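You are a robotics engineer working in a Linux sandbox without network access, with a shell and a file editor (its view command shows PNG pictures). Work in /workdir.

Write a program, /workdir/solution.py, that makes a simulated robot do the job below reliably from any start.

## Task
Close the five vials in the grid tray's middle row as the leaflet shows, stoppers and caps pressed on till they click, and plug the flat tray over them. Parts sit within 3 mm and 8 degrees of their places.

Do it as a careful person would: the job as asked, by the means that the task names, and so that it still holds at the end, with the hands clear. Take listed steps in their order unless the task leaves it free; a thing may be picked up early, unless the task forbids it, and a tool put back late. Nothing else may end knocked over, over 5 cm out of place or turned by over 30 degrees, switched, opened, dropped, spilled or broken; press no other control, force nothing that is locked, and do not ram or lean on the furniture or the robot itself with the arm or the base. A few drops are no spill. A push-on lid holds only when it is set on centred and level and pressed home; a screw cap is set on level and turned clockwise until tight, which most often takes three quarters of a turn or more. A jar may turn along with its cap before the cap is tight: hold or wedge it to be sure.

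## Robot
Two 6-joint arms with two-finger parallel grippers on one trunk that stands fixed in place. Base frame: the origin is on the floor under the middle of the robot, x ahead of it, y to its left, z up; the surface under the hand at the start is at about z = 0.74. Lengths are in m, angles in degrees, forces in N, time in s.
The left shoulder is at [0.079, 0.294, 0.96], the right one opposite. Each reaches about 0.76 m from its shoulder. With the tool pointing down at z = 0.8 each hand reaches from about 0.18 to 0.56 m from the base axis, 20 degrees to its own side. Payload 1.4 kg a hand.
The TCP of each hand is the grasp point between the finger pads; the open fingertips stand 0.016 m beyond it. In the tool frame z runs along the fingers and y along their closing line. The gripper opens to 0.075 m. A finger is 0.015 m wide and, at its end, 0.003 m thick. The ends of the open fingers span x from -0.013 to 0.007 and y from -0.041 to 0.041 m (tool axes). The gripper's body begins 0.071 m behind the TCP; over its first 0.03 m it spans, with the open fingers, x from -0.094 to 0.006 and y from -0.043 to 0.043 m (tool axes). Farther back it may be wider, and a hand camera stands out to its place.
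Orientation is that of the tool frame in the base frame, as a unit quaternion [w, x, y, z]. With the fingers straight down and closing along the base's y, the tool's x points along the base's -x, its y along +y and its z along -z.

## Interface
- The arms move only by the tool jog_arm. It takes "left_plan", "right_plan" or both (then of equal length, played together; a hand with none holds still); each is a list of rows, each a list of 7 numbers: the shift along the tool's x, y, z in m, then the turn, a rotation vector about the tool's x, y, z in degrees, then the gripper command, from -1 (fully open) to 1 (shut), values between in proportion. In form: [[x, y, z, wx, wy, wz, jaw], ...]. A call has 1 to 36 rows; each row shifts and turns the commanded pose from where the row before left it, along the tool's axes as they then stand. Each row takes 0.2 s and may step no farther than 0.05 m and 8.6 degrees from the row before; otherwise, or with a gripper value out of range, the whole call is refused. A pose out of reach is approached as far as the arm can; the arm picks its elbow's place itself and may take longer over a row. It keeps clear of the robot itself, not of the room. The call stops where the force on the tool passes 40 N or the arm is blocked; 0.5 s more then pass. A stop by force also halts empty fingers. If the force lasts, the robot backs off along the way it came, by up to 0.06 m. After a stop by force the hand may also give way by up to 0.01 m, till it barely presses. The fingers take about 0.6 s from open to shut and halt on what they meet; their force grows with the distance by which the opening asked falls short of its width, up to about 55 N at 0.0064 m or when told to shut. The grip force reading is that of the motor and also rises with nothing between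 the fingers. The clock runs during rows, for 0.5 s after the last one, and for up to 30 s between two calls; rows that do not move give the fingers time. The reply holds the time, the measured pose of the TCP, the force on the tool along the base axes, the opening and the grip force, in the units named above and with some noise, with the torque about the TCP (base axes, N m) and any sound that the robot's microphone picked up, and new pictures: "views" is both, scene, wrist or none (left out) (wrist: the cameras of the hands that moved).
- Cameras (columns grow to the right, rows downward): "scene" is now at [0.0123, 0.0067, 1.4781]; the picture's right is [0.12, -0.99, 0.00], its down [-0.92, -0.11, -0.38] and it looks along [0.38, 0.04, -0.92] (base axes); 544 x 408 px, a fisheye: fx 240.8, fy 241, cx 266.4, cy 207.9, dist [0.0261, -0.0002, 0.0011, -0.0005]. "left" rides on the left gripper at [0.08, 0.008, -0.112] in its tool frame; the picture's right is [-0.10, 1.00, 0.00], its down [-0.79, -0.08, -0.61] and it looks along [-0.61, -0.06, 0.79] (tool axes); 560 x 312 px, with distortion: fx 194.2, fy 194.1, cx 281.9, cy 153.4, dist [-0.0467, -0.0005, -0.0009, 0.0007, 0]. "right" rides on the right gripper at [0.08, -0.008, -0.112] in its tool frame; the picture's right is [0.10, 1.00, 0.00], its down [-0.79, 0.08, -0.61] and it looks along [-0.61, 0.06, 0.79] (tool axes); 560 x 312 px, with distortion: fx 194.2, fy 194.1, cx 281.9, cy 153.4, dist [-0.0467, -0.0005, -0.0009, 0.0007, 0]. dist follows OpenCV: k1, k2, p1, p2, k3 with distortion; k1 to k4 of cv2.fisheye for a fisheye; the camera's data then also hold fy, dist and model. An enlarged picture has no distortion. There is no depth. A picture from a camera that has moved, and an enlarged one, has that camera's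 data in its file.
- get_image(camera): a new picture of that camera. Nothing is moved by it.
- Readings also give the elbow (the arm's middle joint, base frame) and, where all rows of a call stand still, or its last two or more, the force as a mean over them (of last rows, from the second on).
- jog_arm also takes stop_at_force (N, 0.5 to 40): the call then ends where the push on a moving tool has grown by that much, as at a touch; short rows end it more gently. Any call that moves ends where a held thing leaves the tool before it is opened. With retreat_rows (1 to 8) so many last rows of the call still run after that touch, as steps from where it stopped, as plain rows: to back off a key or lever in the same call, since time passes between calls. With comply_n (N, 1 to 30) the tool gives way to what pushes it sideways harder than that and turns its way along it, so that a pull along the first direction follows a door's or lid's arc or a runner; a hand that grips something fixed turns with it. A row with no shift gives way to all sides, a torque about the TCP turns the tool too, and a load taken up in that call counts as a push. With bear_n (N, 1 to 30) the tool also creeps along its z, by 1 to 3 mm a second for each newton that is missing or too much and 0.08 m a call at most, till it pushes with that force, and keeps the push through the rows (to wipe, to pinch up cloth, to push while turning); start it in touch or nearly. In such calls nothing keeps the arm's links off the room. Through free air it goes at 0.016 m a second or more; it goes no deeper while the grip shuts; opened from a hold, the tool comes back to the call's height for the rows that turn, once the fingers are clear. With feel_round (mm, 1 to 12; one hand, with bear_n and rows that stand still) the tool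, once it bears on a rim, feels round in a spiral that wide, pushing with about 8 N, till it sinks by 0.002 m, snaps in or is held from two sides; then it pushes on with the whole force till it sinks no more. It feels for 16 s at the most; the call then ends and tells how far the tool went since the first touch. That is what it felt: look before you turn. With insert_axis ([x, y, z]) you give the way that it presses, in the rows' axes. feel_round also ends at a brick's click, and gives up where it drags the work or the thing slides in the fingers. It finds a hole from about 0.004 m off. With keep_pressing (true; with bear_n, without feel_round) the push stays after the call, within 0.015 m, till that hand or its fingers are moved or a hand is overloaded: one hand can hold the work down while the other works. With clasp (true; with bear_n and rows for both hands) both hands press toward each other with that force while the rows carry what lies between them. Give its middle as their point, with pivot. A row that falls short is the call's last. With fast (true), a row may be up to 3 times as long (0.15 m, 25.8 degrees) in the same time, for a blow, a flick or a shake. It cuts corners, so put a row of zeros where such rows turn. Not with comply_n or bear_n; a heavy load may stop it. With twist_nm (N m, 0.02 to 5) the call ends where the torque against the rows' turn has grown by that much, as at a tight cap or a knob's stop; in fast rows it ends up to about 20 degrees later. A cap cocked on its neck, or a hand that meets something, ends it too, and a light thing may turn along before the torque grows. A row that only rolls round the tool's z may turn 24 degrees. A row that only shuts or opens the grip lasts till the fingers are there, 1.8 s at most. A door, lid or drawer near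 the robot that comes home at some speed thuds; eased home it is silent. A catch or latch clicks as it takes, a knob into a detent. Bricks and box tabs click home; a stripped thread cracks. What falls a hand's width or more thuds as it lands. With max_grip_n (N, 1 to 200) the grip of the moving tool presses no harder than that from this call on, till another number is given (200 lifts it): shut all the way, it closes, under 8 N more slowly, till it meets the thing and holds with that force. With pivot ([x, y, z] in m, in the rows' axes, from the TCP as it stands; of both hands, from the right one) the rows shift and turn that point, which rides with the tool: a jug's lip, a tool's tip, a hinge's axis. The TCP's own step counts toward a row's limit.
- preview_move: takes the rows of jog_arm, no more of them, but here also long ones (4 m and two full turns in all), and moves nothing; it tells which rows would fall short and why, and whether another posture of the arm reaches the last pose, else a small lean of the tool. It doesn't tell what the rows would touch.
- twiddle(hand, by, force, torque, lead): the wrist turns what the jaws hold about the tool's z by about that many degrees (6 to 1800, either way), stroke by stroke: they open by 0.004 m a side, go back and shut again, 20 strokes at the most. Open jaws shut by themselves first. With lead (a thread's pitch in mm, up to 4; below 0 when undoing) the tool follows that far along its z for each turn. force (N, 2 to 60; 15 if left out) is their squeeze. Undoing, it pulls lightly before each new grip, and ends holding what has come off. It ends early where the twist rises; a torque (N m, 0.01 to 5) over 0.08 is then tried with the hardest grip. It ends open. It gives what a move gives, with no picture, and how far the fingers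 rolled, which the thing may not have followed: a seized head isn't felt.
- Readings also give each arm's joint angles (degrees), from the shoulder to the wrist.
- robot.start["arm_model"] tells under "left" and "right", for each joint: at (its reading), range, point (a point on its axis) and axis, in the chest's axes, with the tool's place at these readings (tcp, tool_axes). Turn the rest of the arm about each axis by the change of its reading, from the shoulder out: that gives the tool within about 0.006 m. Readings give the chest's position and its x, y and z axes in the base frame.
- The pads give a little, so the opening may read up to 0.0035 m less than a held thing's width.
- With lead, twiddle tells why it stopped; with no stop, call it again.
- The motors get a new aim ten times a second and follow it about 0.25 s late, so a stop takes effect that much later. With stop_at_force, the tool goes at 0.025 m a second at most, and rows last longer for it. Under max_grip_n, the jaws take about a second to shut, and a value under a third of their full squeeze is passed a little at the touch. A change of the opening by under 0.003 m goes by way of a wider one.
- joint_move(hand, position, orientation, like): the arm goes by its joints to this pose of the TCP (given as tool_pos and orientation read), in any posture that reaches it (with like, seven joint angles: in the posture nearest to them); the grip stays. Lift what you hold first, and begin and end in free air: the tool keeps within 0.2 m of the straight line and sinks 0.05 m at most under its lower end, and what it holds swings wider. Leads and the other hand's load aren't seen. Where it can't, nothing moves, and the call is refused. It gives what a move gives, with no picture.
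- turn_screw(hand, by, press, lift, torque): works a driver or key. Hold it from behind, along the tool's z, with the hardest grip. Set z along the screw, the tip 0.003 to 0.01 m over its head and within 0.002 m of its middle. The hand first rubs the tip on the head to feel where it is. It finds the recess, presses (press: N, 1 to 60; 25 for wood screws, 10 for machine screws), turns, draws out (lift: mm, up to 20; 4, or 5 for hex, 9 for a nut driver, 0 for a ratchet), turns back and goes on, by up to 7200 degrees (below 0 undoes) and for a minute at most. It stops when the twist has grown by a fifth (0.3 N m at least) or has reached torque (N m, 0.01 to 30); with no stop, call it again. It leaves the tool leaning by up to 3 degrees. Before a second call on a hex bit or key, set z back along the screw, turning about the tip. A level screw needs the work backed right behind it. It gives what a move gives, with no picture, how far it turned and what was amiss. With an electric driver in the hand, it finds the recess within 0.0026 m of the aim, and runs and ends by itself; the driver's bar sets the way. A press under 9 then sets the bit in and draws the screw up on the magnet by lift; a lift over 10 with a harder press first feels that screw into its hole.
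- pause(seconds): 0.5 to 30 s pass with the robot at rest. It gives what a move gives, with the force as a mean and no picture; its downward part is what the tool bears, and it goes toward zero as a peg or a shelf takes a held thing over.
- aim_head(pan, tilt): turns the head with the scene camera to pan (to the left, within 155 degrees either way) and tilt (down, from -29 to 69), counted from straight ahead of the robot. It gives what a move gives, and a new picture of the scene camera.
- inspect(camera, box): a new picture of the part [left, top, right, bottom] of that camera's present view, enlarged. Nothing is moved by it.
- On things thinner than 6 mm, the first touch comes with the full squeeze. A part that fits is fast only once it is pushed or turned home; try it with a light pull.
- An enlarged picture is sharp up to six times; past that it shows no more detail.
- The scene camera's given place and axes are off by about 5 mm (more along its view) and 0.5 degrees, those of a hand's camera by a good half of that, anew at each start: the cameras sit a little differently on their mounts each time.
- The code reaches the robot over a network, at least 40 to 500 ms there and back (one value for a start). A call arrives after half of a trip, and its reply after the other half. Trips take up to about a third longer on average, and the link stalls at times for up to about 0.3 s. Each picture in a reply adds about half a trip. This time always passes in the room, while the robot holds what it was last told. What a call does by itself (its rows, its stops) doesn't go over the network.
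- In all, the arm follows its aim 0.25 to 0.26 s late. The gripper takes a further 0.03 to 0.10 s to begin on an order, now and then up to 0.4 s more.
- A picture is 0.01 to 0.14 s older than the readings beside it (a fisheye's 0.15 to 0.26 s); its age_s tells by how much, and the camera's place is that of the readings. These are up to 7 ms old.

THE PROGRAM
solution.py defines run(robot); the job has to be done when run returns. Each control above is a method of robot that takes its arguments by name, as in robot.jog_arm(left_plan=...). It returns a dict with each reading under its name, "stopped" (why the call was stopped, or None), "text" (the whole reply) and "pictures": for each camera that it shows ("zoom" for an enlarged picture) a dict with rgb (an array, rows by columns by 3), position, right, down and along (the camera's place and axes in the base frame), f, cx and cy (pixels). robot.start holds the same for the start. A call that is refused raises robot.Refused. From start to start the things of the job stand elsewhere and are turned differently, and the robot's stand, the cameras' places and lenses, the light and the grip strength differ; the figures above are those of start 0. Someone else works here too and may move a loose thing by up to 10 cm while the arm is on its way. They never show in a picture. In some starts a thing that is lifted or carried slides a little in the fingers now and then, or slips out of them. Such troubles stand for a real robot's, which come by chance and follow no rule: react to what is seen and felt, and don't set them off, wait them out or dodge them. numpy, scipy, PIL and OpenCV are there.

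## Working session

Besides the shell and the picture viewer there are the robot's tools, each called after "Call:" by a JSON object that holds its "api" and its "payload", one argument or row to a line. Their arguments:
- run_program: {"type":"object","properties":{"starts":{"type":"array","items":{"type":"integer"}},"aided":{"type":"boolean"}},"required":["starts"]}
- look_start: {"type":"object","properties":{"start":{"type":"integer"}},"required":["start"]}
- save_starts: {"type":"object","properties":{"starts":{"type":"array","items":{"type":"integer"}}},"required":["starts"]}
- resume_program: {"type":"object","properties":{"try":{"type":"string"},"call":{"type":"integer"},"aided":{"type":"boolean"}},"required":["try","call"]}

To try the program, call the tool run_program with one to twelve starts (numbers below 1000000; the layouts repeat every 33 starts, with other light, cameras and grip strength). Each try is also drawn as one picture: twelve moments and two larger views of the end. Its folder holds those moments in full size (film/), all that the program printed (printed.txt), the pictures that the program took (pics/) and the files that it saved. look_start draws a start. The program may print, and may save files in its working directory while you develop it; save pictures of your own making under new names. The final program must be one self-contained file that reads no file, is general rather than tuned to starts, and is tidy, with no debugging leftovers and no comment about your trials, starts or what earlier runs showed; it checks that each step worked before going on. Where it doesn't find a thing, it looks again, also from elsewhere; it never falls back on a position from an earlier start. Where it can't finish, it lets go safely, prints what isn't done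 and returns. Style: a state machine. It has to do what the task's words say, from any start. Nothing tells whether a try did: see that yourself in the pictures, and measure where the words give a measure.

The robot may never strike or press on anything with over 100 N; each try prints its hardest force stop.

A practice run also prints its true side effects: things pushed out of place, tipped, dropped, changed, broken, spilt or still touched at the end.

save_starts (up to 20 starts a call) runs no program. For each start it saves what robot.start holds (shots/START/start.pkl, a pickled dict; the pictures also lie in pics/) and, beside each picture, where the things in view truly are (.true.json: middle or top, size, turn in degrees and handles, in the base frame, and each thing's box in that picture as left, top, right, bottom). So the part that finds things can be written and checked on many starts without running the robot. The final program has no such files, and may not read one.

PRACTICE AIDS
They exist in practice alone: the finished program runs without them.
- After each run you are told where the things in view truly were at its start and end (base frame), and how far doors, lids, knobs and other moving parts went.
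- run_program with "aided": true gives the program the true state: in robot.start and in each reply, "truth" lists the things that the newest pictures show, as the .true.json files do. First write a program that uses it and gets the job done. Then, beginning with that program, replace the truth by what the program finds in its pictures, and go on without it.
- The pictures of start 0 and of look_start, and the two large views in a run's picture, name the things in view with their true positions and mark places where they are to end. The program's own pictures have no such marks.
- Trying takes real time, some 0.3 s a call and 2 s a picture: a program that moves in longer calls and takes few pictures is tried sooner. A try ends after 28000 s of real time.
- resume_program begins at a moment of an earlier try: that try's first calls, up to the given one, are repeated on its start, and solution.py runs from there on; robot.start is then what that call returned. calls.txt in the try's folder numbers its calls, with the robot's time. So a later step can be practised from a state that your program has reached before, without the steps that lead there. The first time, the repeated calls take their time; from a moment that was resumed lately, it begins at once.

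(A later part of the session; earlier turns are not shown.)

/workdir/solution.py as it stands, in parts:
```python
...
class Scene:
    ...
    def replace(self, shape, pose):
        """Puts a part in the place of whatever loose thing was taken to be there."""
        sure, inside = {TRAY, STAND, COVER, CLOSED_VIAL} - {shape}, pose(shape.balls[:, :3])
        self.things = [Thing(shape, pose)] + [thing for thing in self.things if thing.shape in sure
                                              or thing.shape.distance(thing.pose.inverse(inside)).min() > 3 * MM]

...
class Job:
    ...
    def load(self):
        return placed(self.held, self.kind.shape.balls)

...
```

Call:
{"api": "run_program", "payload": {
  "starts": [32,95,96,97,101,105,106,111,126,123,117,137]
}}

```text
start 32: the program ran to its end; ended at 1332 s after 982 calls; force stops 0; side effects: none; picture: runs/044_start32/film.png
truly, at the start (base frame, m): long white grid tray middle [0.47, 0.08, 0.754], turned -90.0 degrees; powder vial middle [0.324, 0.279, 0.764], turned -78.0 degrees; powder vial middle [0.516, 0.268, 0.764], turned -157.0 degrees; powder vial middle [0.591, 0.45, 0.764], turned -104.0 degrees; powder vial middle [0.328, 0.162, 0.764], turned 133.0 degrees; powder vial middle [0.539, 0.319, 0.764], turned 40.0 degrees; flat white cover tray middle [0.358, -0.247, 0.774], turned 6.0 degrees; long grey stopper middle [0.562, 0.199, 0.746], turned -60.0 degrees; blue vial cap middle [0.619, -0.121, 0.747], turned 150.0 degrees; long grey stopper middle [0.32, 0.222, 0.746], turned -126.0 degrees; blue vial cap middle [0.406, -0.093, 0.747], turned -96.0 degrees; long grey stopper middle [0.259, 0.179, 0.746], turned 31.0 degrees; blue vial cap middle [0.341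, 0.094, 0.747], turned -42.0 degrees; long grey stopper middle [0.471, -0.103, 0.746], turned 174.0 degrees; blue vial cap middle [0.366, 0.017, 0.747], turned -22.0 degrees; long grey stopper middle [0.345, 0.426, 0.746], turned 87.0 degrees
truly, at the end (base frame, m): long white grid tray middle [0.47, 0.08, 0.754], turned -90.0 degrees; powder vial middle [0.47, 0.123, 0.776], turned 121.0 degrees; powder vial middle [0.471, 0.036, 0.776], turned 91.0 degrees; powder vial middle [0.471, 0.167, 0.776], turned -153.0 degrees; powder vial middle [0.471, -0.008, 0.776], turned 152.0 degrees; powder vial middle [0.47, 0.079, 0.776], turned -80.0 degrees; flat white cover tray middle [0.47, 0.08, 0.791], turned 90.0 degrees; blue vial cap middle [0.471, -0.008, 0.8], turned -141.0 degrees; blue vial cap middle [0.47, 0.123, 0.8], turned -97.0 degrees; long grey stopper middle [0.471, -0.008, 0.798], turned -1.0 degrees; blue vial cap middle [0.471, 0.036, 0.8], turned 37.0 degrees; blue vial cap middle [0.47, 0.079, 0.8], turned -113.0 degrees; blue vial cap middle [0.471, 0.167, 0.8], turned -85.0 degrees; agar dish middle [0.325, -0.445, 0.746], turned 90.0 degrees; agar dish middle [0.325, -0.375, 0.746], turned 90.0 degrees; agar dish middle [0.4, -0.48, 0.746], turned 90.0 degrees
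pick: the vial is not where it was seen
The job is done.

start 95: the program ran to its end; ended at 1531 s after 1059 calls; force stops 0; side effects: none; picture: runs/044_start95/film.png
truly, at the start (base frame, m): long white grid tray middle [0.583, -0.002, 0.754], turned -94.0 degrees; powder vial middle [0.444, 0.238, 0.764], turned 25.0 degrees; powder vial middle [0.404, 0.324, 0.764], turned -76.0 degrees; powder vial middle [0.476, 0.344, 0.764], turned -17.0 degrees; powder vial middle [0.419, 0.177, 0.764], turned -24.0 degrees; powder vial middle [0.39, 0.046, 0.764], turned -46.0 degrees; flat white cover tray middle [0.458, -0.209, 0.774], turned 88.0 degrees; long grey stopper middle [0.567, 0.252, 0.746], turned -10.0 degrees; blue vial cap middle [0.392, -0.076, 0.747], turned 10.0 degrees; long grey stopper middle [0.618, 0.168, 0.746], turned -84.0 degrees; blue vial cap middle [0.352, -0.319, 0.747], turned -66.0 degrees; blue vial cap middle [0.53, -0.328, 0.747], turned 97.0 degrees; long grey stopper middle [0.341, 0.123, 0.746], turned -22.0 degrees; blue vial cap middle [0.47, 0.026, 0.747], turned -21.0 degrees; long grey stopper middle [0.392, -0.259, 0.746], turned -121.0 degrees; blue vial cap middle [0.345, -0.169, 0.747], turned 25.0 degrees
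truly, at the end (base frame, m): long white grid tray middle [0.585, -0.001, 0.754], turned -95.0 degrees; powder vial middle [0.586, -0.001, 0.776], turned 63.0 degrees; powder vial middle [0.59, 0.043, 0.776], turned -152.0 degrees; powder vial middle [0.593, 0.086, 0.776], turned -89.0 degrees; powder vial middle [0.582, -0.045, 0.776], turned -75.0 degrees; powder vial middle [0.579, -0.089, 0.776], turned -28.0 degrees; flat white cover tray middle [0.585, -0.001, 0.791], turned -95.0 degrees; blue vial cap middle [0.582, -0.045, 0.8], turned 106.0 degrees; blue vial cap middle [0.59, 0.043, 0.8], turned -70.0 degrees; long grey stopper middle [0.59, 0.043, 0.798], turned -64.0 degrees; blue vial cap middle [0.586, -0.001, 0.8], turned 113.0 degrees; blue vial cap middle [0.579, -0.089, 0.8], turned 24.0 degrees; blue vial cap middle [0.593, 0.086, 0.8], turned 19.0 degrees; agar dish middle [0.425, -0.495, 0.746], turned 90.0 degrees; agar dish middle [0.425, -0.425, 0.746], turned 90.0 degrees; agar dish middle [0.5, -0.53, 0.746], turned 90.0 degrees
The job is done.

start 96: the program ran to its end; ended at 1389 s after 1138 calls; force stops 0; side effects: none; picture: runs/044_start96/film.png
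truly, at the start (base frame, m): long white grid tray middle [0.552, 0.011, 0.754], turned -87.0 degrees; powder vial middle [0.553, 0.299, 0.764], turned 47.0 degrees; powder vial middle [0.696, 0.404, 0.764], turned 135.0 degrees; powder vial middle [0.318, 0.219, 0.764], turned -147.0 degrees; powder vial middle [0.485, 0.398, 0.764], turned 176.0 degrees; powder vial middle [0.589, 0.227, 0.764], turned -165.0 degrees; flat white cover tray middle [0.54, -0.175, 0.779], turned 0.0 degrees; long grey stopper middle [0.491, 0.273, 0.746], turned 76.0 degrees; blue vial cap middle [0.368, 0.059, 0.747], turned 152.0 degrees; long grey stopper middle [0.395, 0.235, 0.746], turned 159.0 degrees; blue vial cap middle [0.351, 0.113, 0.747], turned 174.0 degrees; long grey stopper middle [0.398, 0.325, 0.746], turned -110.0 degrees; blue vial cap middle [0.396, -0.091, 0.747], turned -169.0 degrees; long grey stopper middle [0.423, 0.055, 0.746], turned 165.0 degrees; long grey stopper middle [0.322, -0.013, 0.746], turned 178.0 degrees; blue vial cap middle [0.366, -0.214, 0.747], turned 152.0 degrees
truly, at the end (base frame, m): long white grid tray middle [0.553, 0.011, 0.754], turned -87.0 degrees; powder vial middle [0.548, 0.099, 0.776], turned 59.0 degrees; powder vial middle [0.558, -0.077, 0.776], turned 169.0 degrees; powder vial middle [0.555, -0.032, 0.776], turned -151.0 degrees; powder vial middle [0.553, 0.01, 0.776], turned -162.0 degrees; powder vial middle [0.551, 0.054, 0.776], turned 150.0 degrees; flat white cover tray middle [0.553, 0.011, 0.791], turned 93.0 degrees; blue vial cap middle [0.548, 0.099, 0.8], turned 175.0 degrees; blue vial cap middle [0.558, -0.077, 0.8], turned 169.0 degrees; blue vial cap middle [0.551, 0.054, 0.8], turned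 -176.0 degrees; blue vial cap middle [0.555, -0.032, 0.8], turned 25.0 degrees; blue vial cap middle [0.553, 0.01, 0.8], turned 90.0 degrees; agar dish middle [0.375, -0.445, 0.746], turned 90.0 degrees; agar dish middle [0.375, -0.375, 0.746], turned 90.0 degrees; agar dish middle [0.45, -0.48, 0.746], turned 90.0 degrees; agar dish middle [0.45, -0.41, 0.746], turned 90.0 degrees
The job is done.

start 97: the program ran to its end; ended at 1787 s after 1000 calls; force stops 0; side effects: none; picture: runs/044_start97/film.png
truly, at the start (base frame, m): long white grid tray middle [0.424, 0.181, 0.754], turned -70.0 degrees; powder vial middle [0.426, 0.376, 0.764], turned 50.0 degrees; powder vial middle [0.327, 0.366, 0.764], turned -45.0 degrees; powder vial middle [0.315, 0.416, 0.764], turned -119.0 degrees; powder vial middle [0.476, 0.4, 0.764], turned -169.0 degrees; powder vial middle [0.225, 0.334, 0.764], turned 34.0 degrees; flat white cover tray middle [0.595, -0.109, 0.757], turned -3.0 degrees; long grey stopper middle [0.521, 0.417, 0.746], turned -48.0 degrees; blue vial cap middle [0.41, -0.079, 0.747], turned -58.0 degrees; long grey stopper middle [0.284, 0.053, 0.746], turned -95.0 degrees; blue vial cap middle [0.256, -0.054, 0.747], turned 22.0 degrees; long grey stopper middle [0.266, 0.013, 0.746], turned -173.0 degrees; blue vial cap middle [0.252, 0.168, 0.747], turned -137.0 degrees; long grey stopper middle [0.238, 0.059, 0.746], turned 33.0 degrees; blue vial cap middle [0.291, -0.118, 0.747], turned -33.0 degrees; long grey stopper middle [0.33, -0.047, 0.746], turned -133.0 degrees
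truly, at the end (base frame, m): long white grid tray middle [0.483, 0.111, 0.754], turned -69.0 degrees; powder vial middle [0.468, 0.152, 0.776], turned -108.0 degrees; powder vial middle [0.515, 0.029, 0.776], turned 122.0 degrees; powder vial middle [0.484, 0.111, 0.776], turned 41.0 degrees; powder vial middle [0.5, 0.07, 0.776], turned 158.0 degrees; powder vial middle [0.453, 0.193, 0.776], turned -92.0 degrees; flat white cover tray middle [0.484, 0.111, 0.791], turned -69.0 degrees; blue vial cap middle [0.453, 0.193, 0.8], turned -117.0 degrees; blue vial cap middle [0.5, 0.07, 0.8], turned 83.0 degrees; blue vial cap middle [0.515, 0.029, 0.8], turned -177.0 degrees; blue vial cap middle [0.484, 0.111, 0.8], turned -12.0 degrees; blue vial cap middle [0.468, 0.152, 0.8], turned -86.0 degrees; agar dish middle [0.325, -0.445, 0.746], turned 90.0 degrees; agar dish middle [0.325, -0.375, 0.746], turned 90.0 degrees; agar dish middle [0.4, -0.48, 0.746], turned 90.0 degrees; agar dish middle [0.4, -0.41, 0.746], turned 90.0 degrees
calibrate: the right hand's views of the grid tray do not agree
The job is done.

start 101: the program ran to its end; ended at 1493 s after 1015 calls; force stops 0; side effects: none; picture: runs/044_start101/film.png
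truly, at the start (base frame, m): long white grid tray middle [0.618, 0.019, 0.754], turned 90.0 degrees; powder vial middle [0.518, 0.204, 0.764], turned -33.0 degrees; powder vial middle [0.493, 0.085, 0.764], turned -110.0 degrees; powder vial middle [0.498, -0.019, 0.764], turned -65.0 degrees; powder vial middle [0.442, 0.208, 0.764], turned -113.0 degrees; powder vial middle [0.452, 0.132, 0.764], turned 18.0 degrees; flat white cover tray middle [0.64, -0.275, 0.779], turned 0.0 degrees; long grey stopper middle [0.435, 0.296, 0.746], turned -118.0 degrees; blue vial cap middle [0.518, 0.15, 0.747], turned -21.0 degrees; long grey stopper middle [0.367, 0.097, 0.746], turned -47.0 degrees; blue vial cap middle [0.668, -0.359, 0.747], turned -131.0 degrees; long grey stopper middle [0.395, 0.205, 0.746], turned -175.0 degrees; blue vial cap middle [0.492, -0.085, 0.747], turned 2.0 degrees; long grey stopper middle [0.571, 0.203, 0.746], turned -89.0 degrees; blue vial cap middle [0.464, -0.307, 0.747], turned -141.0 degrees; long grey stopper middle [0.432, 0.056, 0.746], turned 134.0 degrees
truly, at the end (base frame, m): long white grid tray middle [0.619, 0.019, 0.754], turned 90.0 degrees; powder vial middle [0.619, 0.062, 0.776], turned 28.0 degrees; powder vial middle [0.619, -0.025, 0.776], turned -162.0 degrees; powder vial middle [0.619, -0.069, 0.776], turned -53.0 degrees; powder vial middle [0.619, 0.106, 0.776], turned -179.0 degrees; powder vial middle [0.619, 0.019, 0.776], turned 66.0 degrees; flat white cover tray middle [0.619, 0.019, 0.791], turned 90.0 degrees; blue vial cap middle [0.619, 0.106, 0.8], turned -78.0 degrees; blue vial cap middle [0.619, -0.025, 0.8], turned -102.0 degrees; blue vial cap middle [0.619, 0.062, 0.8], turned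 -29.0 degrees; blue vial cap middle [0.619, -0.069, 0.8], turned -132.0 degrees; blue vial cap middle [0.619, 0.019, 0.8], turned -124.0 degrees; agar dish middle [0.475, -0.545, 0.746], turned 90.0 degrees; agar dish middle [0.475, -0.475, 0.746], turned 90.0 degrees
The job is done.

start 105: the program ran to its end; ended at 1447 s after 1055 calls; force stops 0; side effects: none; picture: runs/044_start105/film.png
truly, at the start (base frame, m): long white grid tray middle [0.591, 0.09, 0.754], turned -87.0 degrees; powder vial middle [0.612, 0.31, 0.764], turned 156.0 degrees; powder vial middle [0.551, 0.329, 0.764], turned 94.0 degrees; powder vial middle [0.369, 0.322, 0.764], turned 137.0 degrees; powder vial middle [0.556, 0.275, 0.764], turned 27.0 degrees; powder vial middle [0.466, 0.169, 0.764], turned -49.0 degrees; flat white cover tray middle [0.58, -0.142, 0.779], turned -172.0 degrees; long grey stopper middle [0.504, 0.42, 0.746], turned 134.0 degrees; blue vial cap middle [0.455, 0.102, 0.747], turned 129.0 degrees; long grey stopper middle [0.406, 0.223, 0.746], turned 143.0 degrees; blue vial cap middle [0.324, 0.153, 0.747], turned -120.0 degrees; long grey stopper middle [0.429, 0.298, 0.746], turned 117.0 degrees; blue vial cap middle [0.471, 0.002, 0.747], turned 81.0 degrees; long grey stopper middle [0.403, 0.15, 0.746], turned 156.0 degrees; blue vial cap middle [0.358, -0.115, 0.747], turned 43.0 degrees; long grey stopper middle [0.396, -0.049, 0.746], turned 50.0 degrees
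truly, at the end (base frame, m): long white grid tray middle [0.592, 0.089, 0.754], turned -86.0 degrees; powder vial middle [0.598, 0.002, 0.776], turned 109.0 degrees; powder vial middle [0.587, 0.176, 0.776], turned 142.0 degrees; powder vial middle [0.59, 0.132, 0.776], turned 150.0 degrees; powder vial middle [0.596, 0.045, 0.776], turned 59.0 degrees; powder vial middle [0.593, 0.089, 0.776], turned -106.0 degrees; flat white cover tray middle [0.592, 0.089, 0.791], turned -86.0 degrees; blue vial cap middle [0.59, 0.132, 0.8], turned 33.0 degrees; blue vial cap middle [0.587, 0.176, 0.8], turned 124.0 degrees; blue vial cap middle [0.593, 0.089, 0.8], turned 25.0 degrees; blue vial cap middle [0.596, 0.045, 0.8], turned 6.0 degrees; blue vial cap middle [0.598, 0.002, 0.8], turned -156.0 degrees; agar dish middle [0.425, -0.445, 0.746], turned 90.0 degrees; agar dish middle [0.425, -0.375, 0.746], turned 90.0 degrees; agar dish middle [0.5, -0.48, 0.746], turned 90.0 degrees; agar dish middle [0.5, -0.41, 0.746], turned 90.0 degrees
The job is done.

start 106: the program ran to its end; ended at 1474 s after 1050 calls; force stops 0; side effects: none; picture: runs/044_start106/film.png
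truly, at the start (base frame, m): long white grid tray middle [0.534, 0.081, 0.754], turned -93.0 degrees; powder vial middle [0.405, -0.026, 0.764], turned -21.0 degrees; powder vial middle [0.334, 0.331, 0.764], turned 2.0 degrees; powder vial middle [0.352, 0.193, 0.764], turned -71.0 degrees; powder vial middle [0.366, 0.259, 0.764], turned -57.0 degrees; powder vial middle [0.43, 0.2, 0.764], turned -47.0 degrees; flat white cover tray middle [0.55, -0.261, 0.774], turned -178.0 degrees; long grey stopper middle [0.298, 0.236, 0.746], turned -125.0 degrees; blue vial cap middle [0.311, -0.037, 0.747], turned -39.0 degrees; long grey stopper middle [0.372, 0.374, 0.746], turned 9.0 degrees; blue vial cap middle [0.279, 0.039, 0.747], turned 114.0 degrees; long grey stopper middle [0.442, 0.3, 0.746], turned -108.0 degrees; blue vial cap middle [0.303, -0.134, 0.747], turned 72.0 degrees; long grey stopper middle [0.29, 0.323, 0.746], turned -158.0 degrees; blue vial cap middle [0.295, 0.171, 0.747], turned 139.0 degrees; blue vial cap middle [0.366, -0.122, 0.747], turned -158.0 degrees
truly, at the end (base frame, m): long white grid tray middle [0.534, 0.081, 0.754], turned -93.0 degrees; powder vial middle [0.538, 0.125, 0.776], turned 36.0 degrees; powder vial middle [0.535, 0.081, 0.776], turned 19.0 degrees; powder vial middle [0.531, -0.006, 0.776], turned -104.0 degrees; powder vial middle [0.533, 0.037, 0.776], turned 171.0 degrees; powder vial middle [0.539, 0.168, 0.776], turned -159.0 degrees; flat white cover tray middle [0.535, 0.081, 0.791], turned -93.0 degrees; blue vial cap middle [0.538, 0.125, 0.8], turned -10.0 degrees; blue vial cap middle [0.535, 0.081, 0.8], turned 40.0 degrees; blue vial cap middle [0.531, -0.006, 0.8], turned 116.0 degrees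; blue vial cap middle [0.533, 0.037, 0.8], turned 169.0 degrees; agar dish middle [0.375, -0.445, 0.746], turned 90.0 degrees; agar dish middle [0.375, -0.375, 0.746], turned 90.0 degrees; agar dish middle [0.45, -0.48, 0.746], turned 90.0 degrees; agar dish middle [0.45, -0.41, 0.746], turned 90.0 degrees; sampler base middle [0.513, -0.64, 0.756], turned -90.0 degrees
The job is done.

start 111: the program ran to its end; ended at 1439 s after 1092 calls; force stops 0; side effects: none; picture: runs/044_start111/film.png
truly, at the start (base frame, m): long white grid tray middle [0.579, -0.013, 0.754], turned 96.0 degrees; powder vial middle [0.603, 0.217, 0.764], turned 27.0 degrees; powder vial middle [0.444, 0.266, 0.764], turned -172.0 degrees; powder vial middle [0.408, -0.003, 0.764], turned 108.0 degrees; powder vial middle [0.613, 0.272, 0.764], turned 133.0 degrees; powder vial middle [0.631, 0.166, 0.764], turned 79.0 degrees; flat white cover tray middle [0.59, -0.225, 0.779], turned 0.0 degrees; long grey stopper middle [0.434, 0.357, 0.746], turned 20.0 degrees; blue vial cap middle [0.397, 0.273, 0.747], turned -139.0 degrees; long grey stopper middle [0.431, -0.051, 0.746], turned 92.0 degrees; blue vial cap middle [0.356, -0.115, 0.747], turned 132.0 degrees; long grey stopper middle [0.631, 0.334, 0.746], turned -86.0 degrees; blue vial cap middle [0.43, -0.118, 0.747], turned 20.0 degrees; long grey stopper middle [0.346, 0.006, 0.746], turned -59.0 degrees; blue vial cap middle [0.401, -0.227, 0.747], turned -124.0 degrees; long grey stopper middle [0.458, 0.195, 0.746], turned 61.0 degrees
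truly, at the end (base frame, m): long white grid tray middle [0.581, -0.014, 0.754], turned 96.0 degrees; powder vial middle [0.586, -0.057, 0.776], turned 60.0 degrees; powder vial middle [0.572, 0.073, 0.776], turned -158.0 degrees; powder vial middle [0.591, -0.1, 0.776], turned 131.0 degrees; powder vial middle [0.577, 0.03, 0.776], turned -168.0 degrees; powder vial middle [0.581, -0.014, 0.776], turned 86.0 degrees; flat white cover tray middle [0.581, -0.014, 0.791], turned 96.0 degrees; agar dish middle [0.425, -0.495, 0.746], turned 90.0 degrees; agar dish middle [0.425, -0.425, 0.746], turned 90.0 degrees; agar dish middle [0.5, -0.53, 0.746], turned 90.0 degrees; agar dish middle [0.5, -0.46, 0.746], turned 90.0 degrees; agar dish middle [0.5, -0.39, 0.746], turned 90.0 degrees
The job is done.

start 126: the program ran to its end; ended at 1393 s after 958 calls; force stops 0; side effects: none; picture: runs/044_start126/film.png
truly, at the start (base frame, m): long white grid tray middle [0.474, 0.115, 0.754], turned 84.0 degrees; powder vial middle [0.485, 0.448, 0.764], turned 57.0 degrees; powder vial middle [0.364, 0.374, 0.764], turned -59.0 degrees; powder vial middle [0.282, 0.085, 0.764], turned 46.0 degrees; powder vial middle [0.312, 0.375, 0.764], turned 126.0 degrees; powder vial middle [0.382, 0.433, 0.764], turned 142.0 degrees; flat white cover tray middle [0.49, -0.125, 0.779], turned 0.0 degrees; long grey stopper middle [0.451, 0.337, 0.746], turned -96.0 degrees; blue vial cap middle [0.604, -0.062, 0.747], turned -24.0 degrees; long grey stopper middle [0.309, 0.237, 0.746], turned -144.0 degrees; blue vial cap middle [0.311, -0.196, 0.747], turned -47.0 degrees; long grey stopper middle [0.547, 0.381, 0.746], turned -163.0 degrees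; blue vial cap middle [0.355, 0.165, 0.747], turned -53.0 degrees; long grey stopper middle [0.383, -0.07, 0.746], turned 94.0 degrees; blue vial cap middle [0.36, 0.289, 0.747], turned -95.0 degrees; long grey stopper middle [0.31, 0.307, 0.746], turned -105.0 degrees
truly, at the end (base frame, m): long white grid tray middle [0.474, 0.115, 0.754], turned 84.0 degrees; powder vial middle [0.484, 0.202, 0.776], turned 23.0 degrees; powder vial middle [0.47, 0.071, 0.776], turned -106.0 degrees; powder vial middle [0.466, 0.028, 0.776], turned -17.0 degrees; powder vial middle [0.48, 0.158, 0.776], turned 131.0 degrees; powder vial middle [0.475, 0.114, 0.776], turned -6.0 degrees; flat white cover tray middle [0.474, 0.115, 0.791], turned 84.0 degrees; blue vial cap middle [0.484, 0.202, 0.8], turned -59.0 degrees; blue vial cap middle [0.475, 0.114, 0.8], turned -94.0 degrees; blue vial cap middle [0.466, 0.028, 0.8], turned -28.0 degrees; blue vial cap middle [0.48, 0.158, 0.8], turned -101.0 degrees; blue vial cap middle [0.47, 0.071, 0.8], turned 39.0 degrees; agar dish middle [0.325, -0.395, 0.746], turned 90.0 degrees; agar dish middle [0.4, -0.43, 0.746], turned 90.0 degrees; agar dish middle [0.325, -0.325, 0.746], turned 90.0 degrees; sampler base middle [0.463, -0.59, 0.756], turned -90.0 degrees
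The job is done.

start 123: the program ran to its end; ended at 1205 s after 951 calls; force stops 0; side effects: none; picture: runs/044_start123/film.png
truly, at the start (base frame, m): long white grid tray middle [0.484, -0.051, 0.754], turned -85.0 degrees; powder vial middle [0.276, 0.254, 0.764], turned -126.0 degrees; powder vial middle [0.408, 0.127, 0.764], turned 112.0 degrees; powder vial middle [0.354, -0.069, 0.764], turned 109.0 degrees; powder vial middle [0.508, 0.179, 0.764], turned 152.0 degrees; powder vial middle [0.297, 0.005, 0.764], turned -71.0 degrees; flat white cover tray middle [0.49, -0.325, 0.779], turned 0.0 degrees; long grey stopper middle [0.423, 0.192, 0.746], turned 169.0 degrees; blue vial cap middle [0.405, -0.42, 0.747], turned 78.0 degrees; long grey stopper middle [0.525, 0.224, 0.746], turned 74.0 degrees; blue vial cap middle [0.348, -0.14, 0.747], turned -51.0 degrees; long grey stopper middle [0.289, -0.113, 0.746], turned -41.0 degrees; blue vial cap middle [0.527, -0.395, 0.747], turned 16.0 degrees; long grey stopper middle [0.264, -0.167, 0.746], turned -20.0 degrees; blue vial cap middle [0.559, -0.236, 0.747], turned 51.0 degrees; long grey stopper middle [0.309, -0.204, 0.746], turned 124.0 degrees
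truly, at the end (base frame, m): long white grid tray middle [0.485, -0.051, 0.754], turned -85.0 degrees; powder vial middle [0.481, -0.007, 0.776], turned 136.0 degrees; powder vial middle [0.485, -0.051, 0.776], turned 140.0 degrees; powder vial middle [0.492, -0.139, 0.776], turned -146.0 degrees; powder vial middle [0.478, 0.036, 0.776], turned 84.0 degrees; powder vial middle [0.489, -0.095, 0.776], turned -177.0 degrees; flat white cover tray middle [0.485, -0.051, 0.791], turned 95.0 degrees; long grey stopper middle [0.481, -0.007, 0.798], turned -20.0 degrees; blue vial cap middle [0.478, 0.036, 0.8], turned -63.0 degrees; long grey stopper middle [0.492, -0.139, 0.798], turned -78.0 degrees; blue vial cap middle [0.481, -0.007, 0.8], turned 40.0 degrees; long grey stopper middle [0.485, -0.051, 0.798], turned 31.0 degrees; blue vial cap middle [0.485, -0.051, 0.8], turned 165.0 degrees; long grey stopper middle [0.489, -0.095, 0.798], turned -96.0 degrees; blue vial cap middle [0.489, -0.095, 0.8], turned -74.0 degrees; agar dish middle [0.325, -0.525, 0.746], turned 90.0 degrees
The job is done.

start 117: the program ran to its end; ended at 1361 s after 1058 calls; force stops 0; side effects: none; picture: runs/044_start117/film.png
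truly, at the start (base frame, m): long white grid tray middle [0.51, 0.04, 0.754], turned -93.0 degrees; powder vial middle [0.611, 0.064, 0.764], turned 167.0 degrees; powder vial middle [0.38, 0.223, 0.764], turned 159.0 degrees; powder vial middle [0.381, 0.318, 0.764], turned -102.0 degrees; powder vial middle [0.521, 0.279, 0.764], turned 151.0 degrees; powder vial middle [0.501, 0.214, 0.764], turned -64.0 degrees; flat white cover tray middle [0.567, -0.211, 0.779], turned 165.0 degrees; long grey stopper middle [0.322, 0.016, 0.746], turned -31.0 degrees; blue vial cap middle [0.324, 0.188, 0.747], turned -160.0 degrees; long grey stopper middle [0.274, 0.136, 0.746], turned -138.0 degrees; blue vial cap middle [0.342, 0.063, 0.747], turned -117.0 degrees; long grey stopper middle [0.389, 0.138, 0.746], turned 79.0 degrees; blue vial cap middle [0.555, -0.315, 0.747], turned -179.0 degrees; long grey stopper middle [0.612, 0.133, 0.746], turned -147.0 degrees; blue vial cap middle [0.369, -0.022, 0.747], turned -96.0 degrees; long grey stopper middle [0.277, 0.243, 0.746], turned 7.0 degrees
truly, at the end (base frame, m): long white grid tray middle [0.51, 0.04, 0.754], turned -92.0 degrees; powder vial middle [0.507, -0.048, 0.776], turned -145.0 degrees; powder vial middle [0.511, 0.039, 0.776], turned -177.0 degrees; powder vial middle [0.509, -0.003, 0.776], turned 143.0 degrees; powder vial middle [0.513, 0.083, 0.776], turned 57.0 degrees; powder vial middle [0.515, 0.128, 0.776], turned -55.0 degrees; flat white cover tray middle [0.51, 0.04, 0.791], turned -92.0 degrees; blue vial cap middle [0.511, 0.039, 0.8], turned -90.0 degrees; blue vial cap middle [0.507, -0.048, 0.8], turned -91.0 degrees; blue vial cap middle [0.513, 0.083, 0.8], turned 172.0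 degrees; long grey stopper middle [0.509, -0.003, 0.798], turned -7.0 degrees; blue vial cap middle [0.515, 0.128, 0.8], turned 8.0 degrees; agar dish middle [0.375, -0.495, 0.746], turned 90.0 degrees; agar dish middle [0.375, -0.425, 0.746], turned 90.0 degrees; agar dish middle [0.45, -0.53, 0.746], turned 90.0 degrees; agar dish middle [0.45, -0.46, 0.746], turned 90.0 degrees
pick: the fingers do not get to the stopper
pick: the fingers do not get to the stopper
The job is done.

start 137: the program ran to its end; ended at 1635 s after 1011 calls; force stops 0; side effects: none; picture: runs/044_start137/film.png
truly, at the start (base frame, m): long white grid tray middle [0.478, 0.063, 0.754], turned -91.0 degrees; powder vial middle [0.293, 0.208, 0.764], turned -134.0 degrees; powder vial middle [0.252, 0.338, 0.764], turned -179.0 degrees; powder vial middle [0.285, 0.05, 0.764], turned -20.0 degrees; powder vial middle [0.357, 0.131, 0.764], turned -52.0 degrees; powder vial middle [0.363, 0.071, 0.764], turned -102.0 degrees; flat white cover tray middle [0.49, -0.225, 0.779], turned 0.0 degrees; long grey stopper middle [0.466, 0.233, 0.746], turned -77.0 degrees; blue vial cap middle [0.3, -0.1, 0.747], turned 117.0 degrees; long grey stopper middle [0.512, 0.263, 0.746], turned -75.0 degrees; blue vial cap middle [0.244, -0.289, 0.747], turned 95.0 degrees; long grey stopper middle [0.242, 0.223, 0.746], turned 114.0 degrees; blue vial cap middle [0.252, 0.121, 0.747], turned 128.0 degrees; long grey stopper middle [0.428, 0.231, 0.746], turned -179.0 degrees; blue vial cap middle [0.281, -0.003, 0.747], turned -154.0 degrees; long grey stopper middle [0.359, 0.317, 0.746], turned -73.0 degrees
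truly, at the end (base frame, m): long white grid tray middle [0.455, -0.034, 0.754], turned -91.0 degrees; powder vial middle [0.454, -0.121, 0.776], turned -133.0 degrees; powder vial middle [0.457, 0.054, 0.776], turned 180.0 degrees; powder vial middle [0.456, 0.01, 0.776], turned -93.0 degrees; powder vial middle [0.455, -0.077, 0.776], turned -56.0 degrees; powder vial middle [0.456, -0.033, 0.776], turned 8.0 degrees; flat white cover tray middle [0.455, -0.034, 0.791], turned 89.0 degrees; blue vial cap middle [0.456, 0.01, 0.8], turned 127.0 degrees; blue vial cap middle [0.457, 0.054, 0.8], turned 124.0 degrees; blue vial cap middle [0.454, -0.121, 0.8], turned 98.0 degrees; blue vial cap middle [0.456, -0.033, 0.8], turned 175.0 degrees; blue vial cap middle [0.455, -0.077, 0.8], turned 10.0 degrees; agar dish middle [0.325, -0.495, 0.746], turned 90.0 degrees; agar dish middle [0.325, -0.425, 0.746], turned 90.0 degrees; agar dish middle [0.4, -0.53, 0.746], turned 90.0 degrees; agar dish middle [0.4, -0.46, 0.746], turned 90.0 degrees
calibrate: the right hand's views of the grid tray do not agree
The job is done.
```

```bash
cd /workdir; cmp solution.py cache/solution_044_clean.py && echo same; wc -l solution.py; cd dev; export OMP_NUM_THREADS=1 OPENBLAS_NUM_THREADS=1; cat ends.py; python3 ends.py 044
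```

```text
same
2187 solution.py
"""ends.py RUN: clicks heard and the last head zoom of each try"""
from env import *
import re
ims=[];lab=[]
for run in sorted(glob.glob('runs/'+sys.argv[1]+'_*'),key=lambda r:int(r.split('start')[1])):
    L=load_log(run); H=[r['heard'] for n,k,r in L if r.get('heard')]; T=open(run+'/printed.txt').read()
    F=max(norm(np.array(r[s+'_ft_force'])) for n,k,r in L[1:] if n=='jog_arm' for s in ('left','right') if s+'_plan' in k)
    print(run[5:],{h:H.count(h) for h in set(H)},'maxF %.0f'%F,'tugs',T.count('TUG'))
    ims.append([r['pictures']['zoom']['rgb'] for n,k,r in L[-30:] if k.get('camera')=='scene'][-1][110:480]); lab.append(run[5:])
mont(ims,cols=4,size=480,labels=lab)Traceback (most recent call last):
  File "/workdir/dev/ends.py", line 6, in <module>
    L=load_log(run); H=[r['heard'] for n,k,r in L if r.get('heard')]; T=open(run+'/printed.txt').read()
  File "/workdir/dev/base.py", line 86, in load_log
    with open(path+'/log.pkl','rb') as f:
         ~~~~^^^^^^^^^^^^^^^^^^^^^^
FileNotFoundError: [Errno 2] No such file or directory: 'runs/044_start32/log.pkl'
```

```bash
cd /workdir; ls -d runs/044_*; ls runs/044_start32 runs/044_start32/film; ls runs/044_start32/pics | tail -8; head -c 1200 runs/044_start32/calls.txt; echo; grep -ci click runs/044_*/calls.txt; for r in runs/044_*; do echo "== $r"; cat $r/printed.txt; done
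```

```text
runs/044_start101
runs/044_start105
runs/044_start106
runs/044_start111
runs/044_start117
runs/044_start123
runs/044_start126
runs/044_start137
runs/044_start32
runs/044_start95
runs/044_start96
runs/044_start97
runs/044_start32:
calls.txt
film
film.png
pics
printed.txt
solution.py

runs/044_start32/film:
00_0s.png
01_56s.png
02_130s.png
03_206s.png
04_309s.png
05_448s.png
06_634s.png
07_749s.png
08_878s.png
09_1027s.png
10_1175s.png
11_1332s.png
988_zoom.json
988_zoom.png
989_zoom.json
989_zoom.png
990_zoom.json
990_zoom.png
992_right.json
992_right.png
1 4.0 s jog_arm
2 7.5 s jog_arm
3 8.6 s aim_head
4 8.8 s inspect
5 9.0 s inspect
6 9.2 s inspect
7 9.4 s inspect
8 9.6 s inspect
9 9.8 s inspect
10 19.7 s jog_arm
11 19.9 s inspect
12 20.1 s get_image
13 25.5 s jog_arm
14 25.6 s get_image
15 33.3 s jog_arm
16 33.5 s get_image
17 40.0 s jog_arm
18 40.1 s get_image
19 47.5 s jog_arm
20 47.6 s get_image
21 56.2 s jog_arm
22 57.8 s jog_arm
23 57.9 s get_image
24 62.8 s jog_arm
25 63.0 s get_image
26 69.9 s jog_arm
27 71.0 s aim_head
28 71.2 s inspect
29 71.4 s inspect
30 71.6 s inspect
31 71.8 s inspect
32 72.0 s inspect
33 72.2 s inspect
34 82.5 s jog_arm
35 83.3 s jog_arm
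36 83.5 s inspect
37 83.7 s get_image
38 90.0 s jog_arm
39 90.2 s get_image
40 98.9 s jog_arm
41 100.4 s jog_arm
42 100.5 s get_image
43 107.1 s jog_arm
44 107.2 s get_image
45 115.2 s jog_arm
46 115.3 s get_image
47 123.3 s jog_arm
48 123.5 s get_image
49 130.5 s jog_arm
50 130.6 s get_image
51 138.7 s jog_arm
52 140.4 s jog_arm
53 141.5 s aim_head
54 141.7 s inspect
55 141.9 s inspect
56 142.1 s inspect
57 142.3 s inspect
58 142.5 s inspect
59 142.7 s inspect
60 152.3 s jog_arm
61 152.4 s inspect
62 154.3 s jog_arm
63 155.4 s jog_arm
64 156.6 s jog_arm
65 157.6 s 
runs/044_start101/calls.txt:0
runs/044_start105/calls.txt:0
runs/044_start106/calls.txt:0
runs/044_start111/calls.txt:0
runs/044_start117/calls.txt:0
runs/044_start123/calls.txt:0
runs/044_start126/calls.txt:0
runs/044_start137/calls.txt:0
runs/044_start32/calls.txt:0
runs/044_start95/calls.txt:0
runs/044_start96/calls.txt:0
runs/044_start97/calls.txt:0
== runs/044_start101
The job is done.
== runs/044_start105
The job is done.
== runs/044_start106
The job is done.
== runs/044_start111
The job is done.
== runs/044_start117
pick: the fingers do not get to the stopper
pick: the fingers do not get to the stopper
The job is done.
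== runs/044_start123
The job is done.
== runs/044_start126
The job is done.
== runs/044_start137
calibrate: the right hand's views of the grid tray do not agree
The job is done.
== runs/044_start32
pick: the vial is not where it was seen
The job is done.
== runs/044_start95
The job is done.
== runs/044_start96
The job is done.
== runs/044_start97
calibrate: the right hand's views of the grid tray do not agree
The job is done.
```

```bash
cd /workdir; cat > /tmp/ends44.py <<'EOF'
import glob, re, json, numpy as np
from PIL import Image, ImageDraw
runs=sorted(glob.glob('runs/044_*'),key=lambda r:int(r.split('start')[1]))
W=480
sheet=Image.new('RGB',(W*4,360*3))
for i,run in enumerate(runs):
    zs=sorted(glob.glob(run+'/pics/*_zoom.json'),key=lambda p:int(p.split('/')[-1].split('_')[0]))
    pick=None
    for z in zs[::-1]:
        d=json.load(open(z))
        if d['position'][2]>1.3:
            pick=z;break
    im=Image.open(pick.replace('.json','.png')).convert('RGB')
    print(run,pick,im.size)
    im.thumbnail((W,W))
    im=im.crop((0,(im.size[1]-360)//2,W,(im.size[1]-360)//2+360))
    ImageDraw.Draw(im).text((5,5),run[5:],fill=(255,0,0))
    sheet.paste(im,((i%4)*W,(i//4)*360))
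sheet.save('pics/ends44.png')
EOF
python3 /tmp/ends44.py; grep -n -i "click" solution.py
```

```text
runs/044_start32 runs/044_start32/pics/1033_zoom.json (544, 544)
runs/044_start95 runs/044_start95/pics/1111_zoom.json (544, 544)
runs/044_start96 runs/044_start96/pics/1188_zoom.json (544, 544)
runs/044_start97 runs/044_start97/pics/1052_zoom.json (544, 544)
runs/044_start101 runs/044_start101/pics/1070_zoom.json (544, 544)
runs/044_start105 runs/044_start105/pics/1108_zoom.json (544, 544)
runs/044_start106 runs/044_start106/pics/1101_zoom.json (544, 544)
runs/044_start111 runs/044_start111/pics/1142_zoom.json (544, 544)
runs/044_start117 runs/044_start117/pics/1112_zoom.json (544, 544)
runs/044_start123 runs/044_start123/pics/999_zoom.json (544, 544)
runs/044_start126 runs/044_start126/pics/1008_zoom.json (544, 544)
runs/044_start137 runs/044_start137/pics/1061_zoom.json (544, 544)
654:    clicks: bool = False
689:                entry=32 * MM, home=23 * MM, leeway=6.5 * MM, rests=(0, 69, 180), clicks=True)
691:            entry=36 * MM, home=25.7 * MM, leeway=2.5 * MM, rests=(0, 90, 180), clicks=True)
1115:        for sound in re.findall("snap|click|pop", str(reply.get("heard"))):
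1725:    """Lowers a point of the tool toward its place at `goal` till it presses with `push`, or till there is a click.
1940:        return State.PRESS if self.kind.clicks and not self.arm.snapped else State.CHECK
2083:        """A cap that was not heard to click is lifted a little: if it is fast, vial and stopper come along."""
2133:        """Counts the part once it has clicked or is seen to be home; what is seen to be off is pressed again first."""
2136:        if miss is not None and not (home and snapped >= self.kind.clicks) and self.attempts < 3:
```

View /workdir/runs/044_start97/film.png

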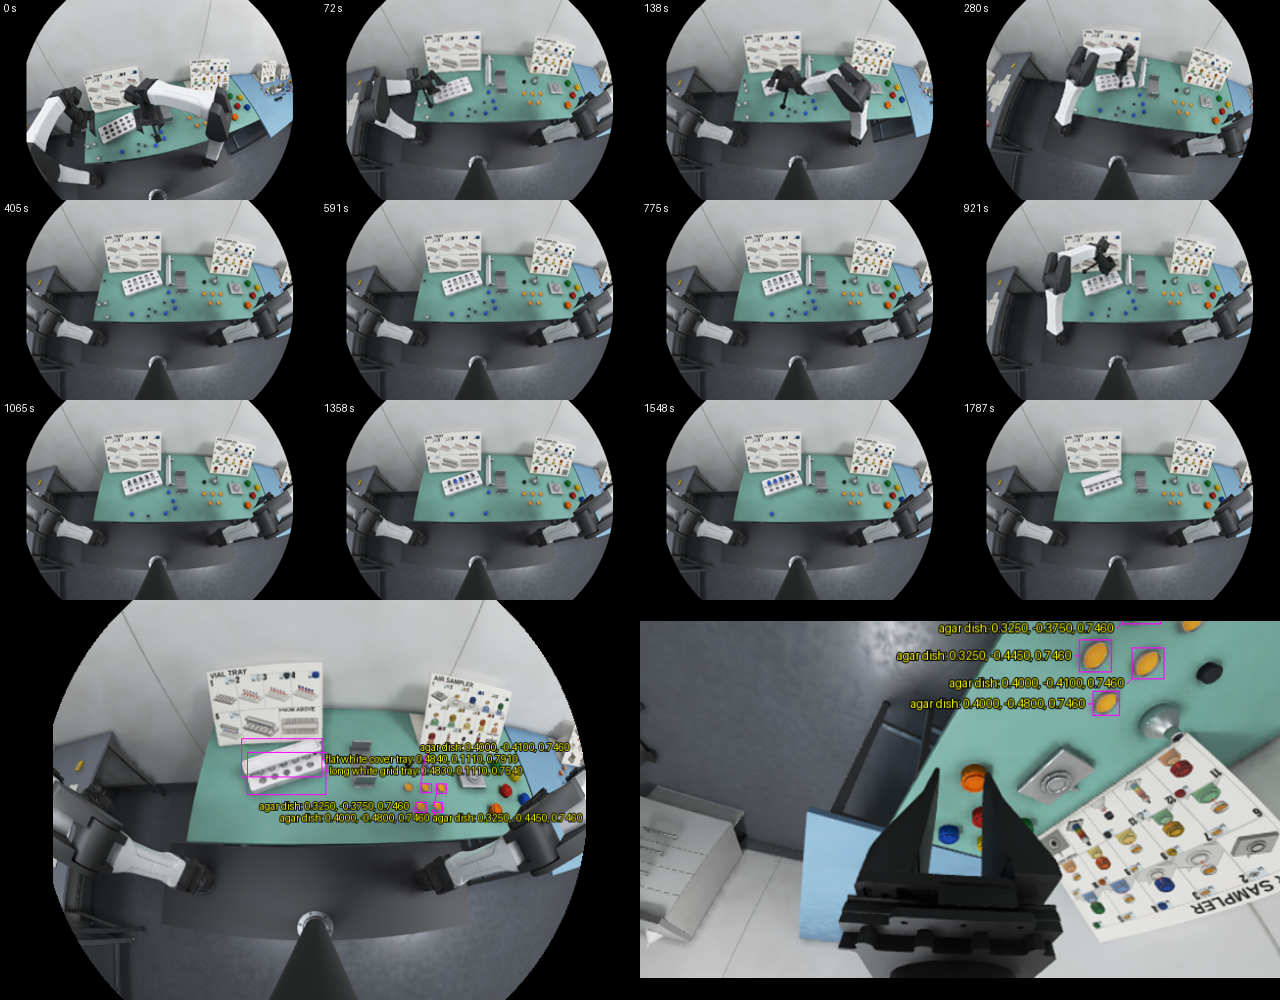

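View /workdir/runs/044_start137/film.png

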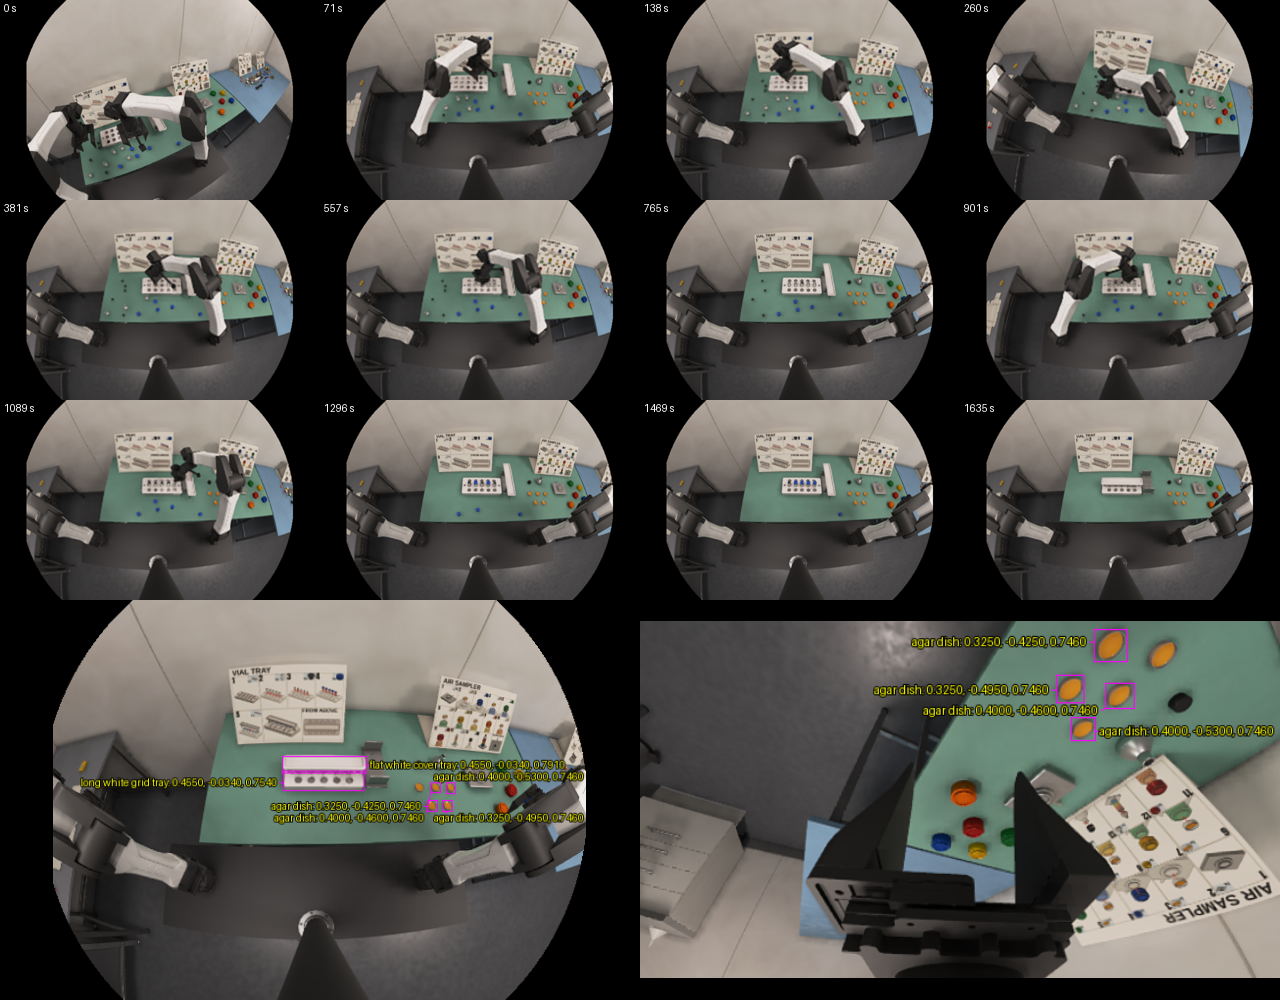

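```bash
cd /workdir; cat > /tmp/pre44.py <<'EOF'
import glob, json, numpy as np
from PIL import Image, ImageDraw
runs=sorted(glob.glob('runs/044_*'),key=lambda r:int(r.split('start')[1]))
W=480
sheet=Image.new('RGB',(W*4,360*3))
for i,run in enumerate(runs):
    zs=sorted(glob.glob(run+'/pics/*_zoom.json'),key=lambda p:int(p.split('/')[-1].split('_')[0]))
    heads=[(z,json.load(open(z))) for z in zs]
    heads=[(z,d) for z,d in heads if d['position'][2]>1.3]
    last=heads[-1][1]
    best=None
    for z,d in heads[-80:]:
        if np.dot(d['along'],last['along'])<0.998 or abs(d['f']/last['f']-1)>0.25: continue
        a=np.asarray(Image.open(z.replace('.json','.png')).convert('RGB')).astype(int)[150:400,90:460]
        n=((a[...,2]-a[...,0]>45)&(a[...,2]-a[...,1]>25)).sum()
        if best is None or n>best[0]: best=(n,z)
    print(run,best)
    im=Image.open(best[1].replace('.json','.png')).convert('RGB'); im.thumbnail((W,W))
    im=im.crop((0,60,W,420))
    ImageDraw.Draw(im).text((5,5),run[5:],fill=(255,0,0))
    sheet.paste(im,((i%4)*W,(i//4)*360))
sheet.save('pics/pre44.png')
EOF
python3 /tmp/pre44.py; for r in runs/044_*; do cmp $r/solution.py solution.py; done; echo compared
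```

```text
runs/044_start32 (np.int64(5518), 'runs/044_start32/pics/1004_zoom.json')
runs/044_start95 (np.int64(6670), 'runs/044_start95/pics/1071_zoom.json')
runs/044_start96 (np.int64(6069), 'runs/044_start96/pics/1143_zoom.json')
runs/044_start97 (np.int64(5978), 'runs/044_start97/pics/1028_zoom.json')
runs/044_start101 (np.int64(5347), 'runs/044_start101/pics/1009_zoom.json')
runs/044_start105 (np.int64(5359), 'runs/044_start105/pics/1046_zoom.json')
runs/044_start106 (np.int64(5573), 'runs/044_start106/pics/1077_zoom.json')
runs/044_start111 (np.int64(6589), 'runs/044_start111/pics/1079_zoom.json')
runs/044_start117 (np.int64(5595), 'runs/044_start117/pics/1089_zoom.json')
runs/044_start123 (np.int64(5241), 'runs/044_start123/pics/979_zoom.json')
runs/044_start126 (np.int64(5593), 'runs/044_start126/pics/985_zoom.json')
runs/044_start137 (np.int64(5410), 'runs/044_start137/pics/1039_zoom.json')
compared
```

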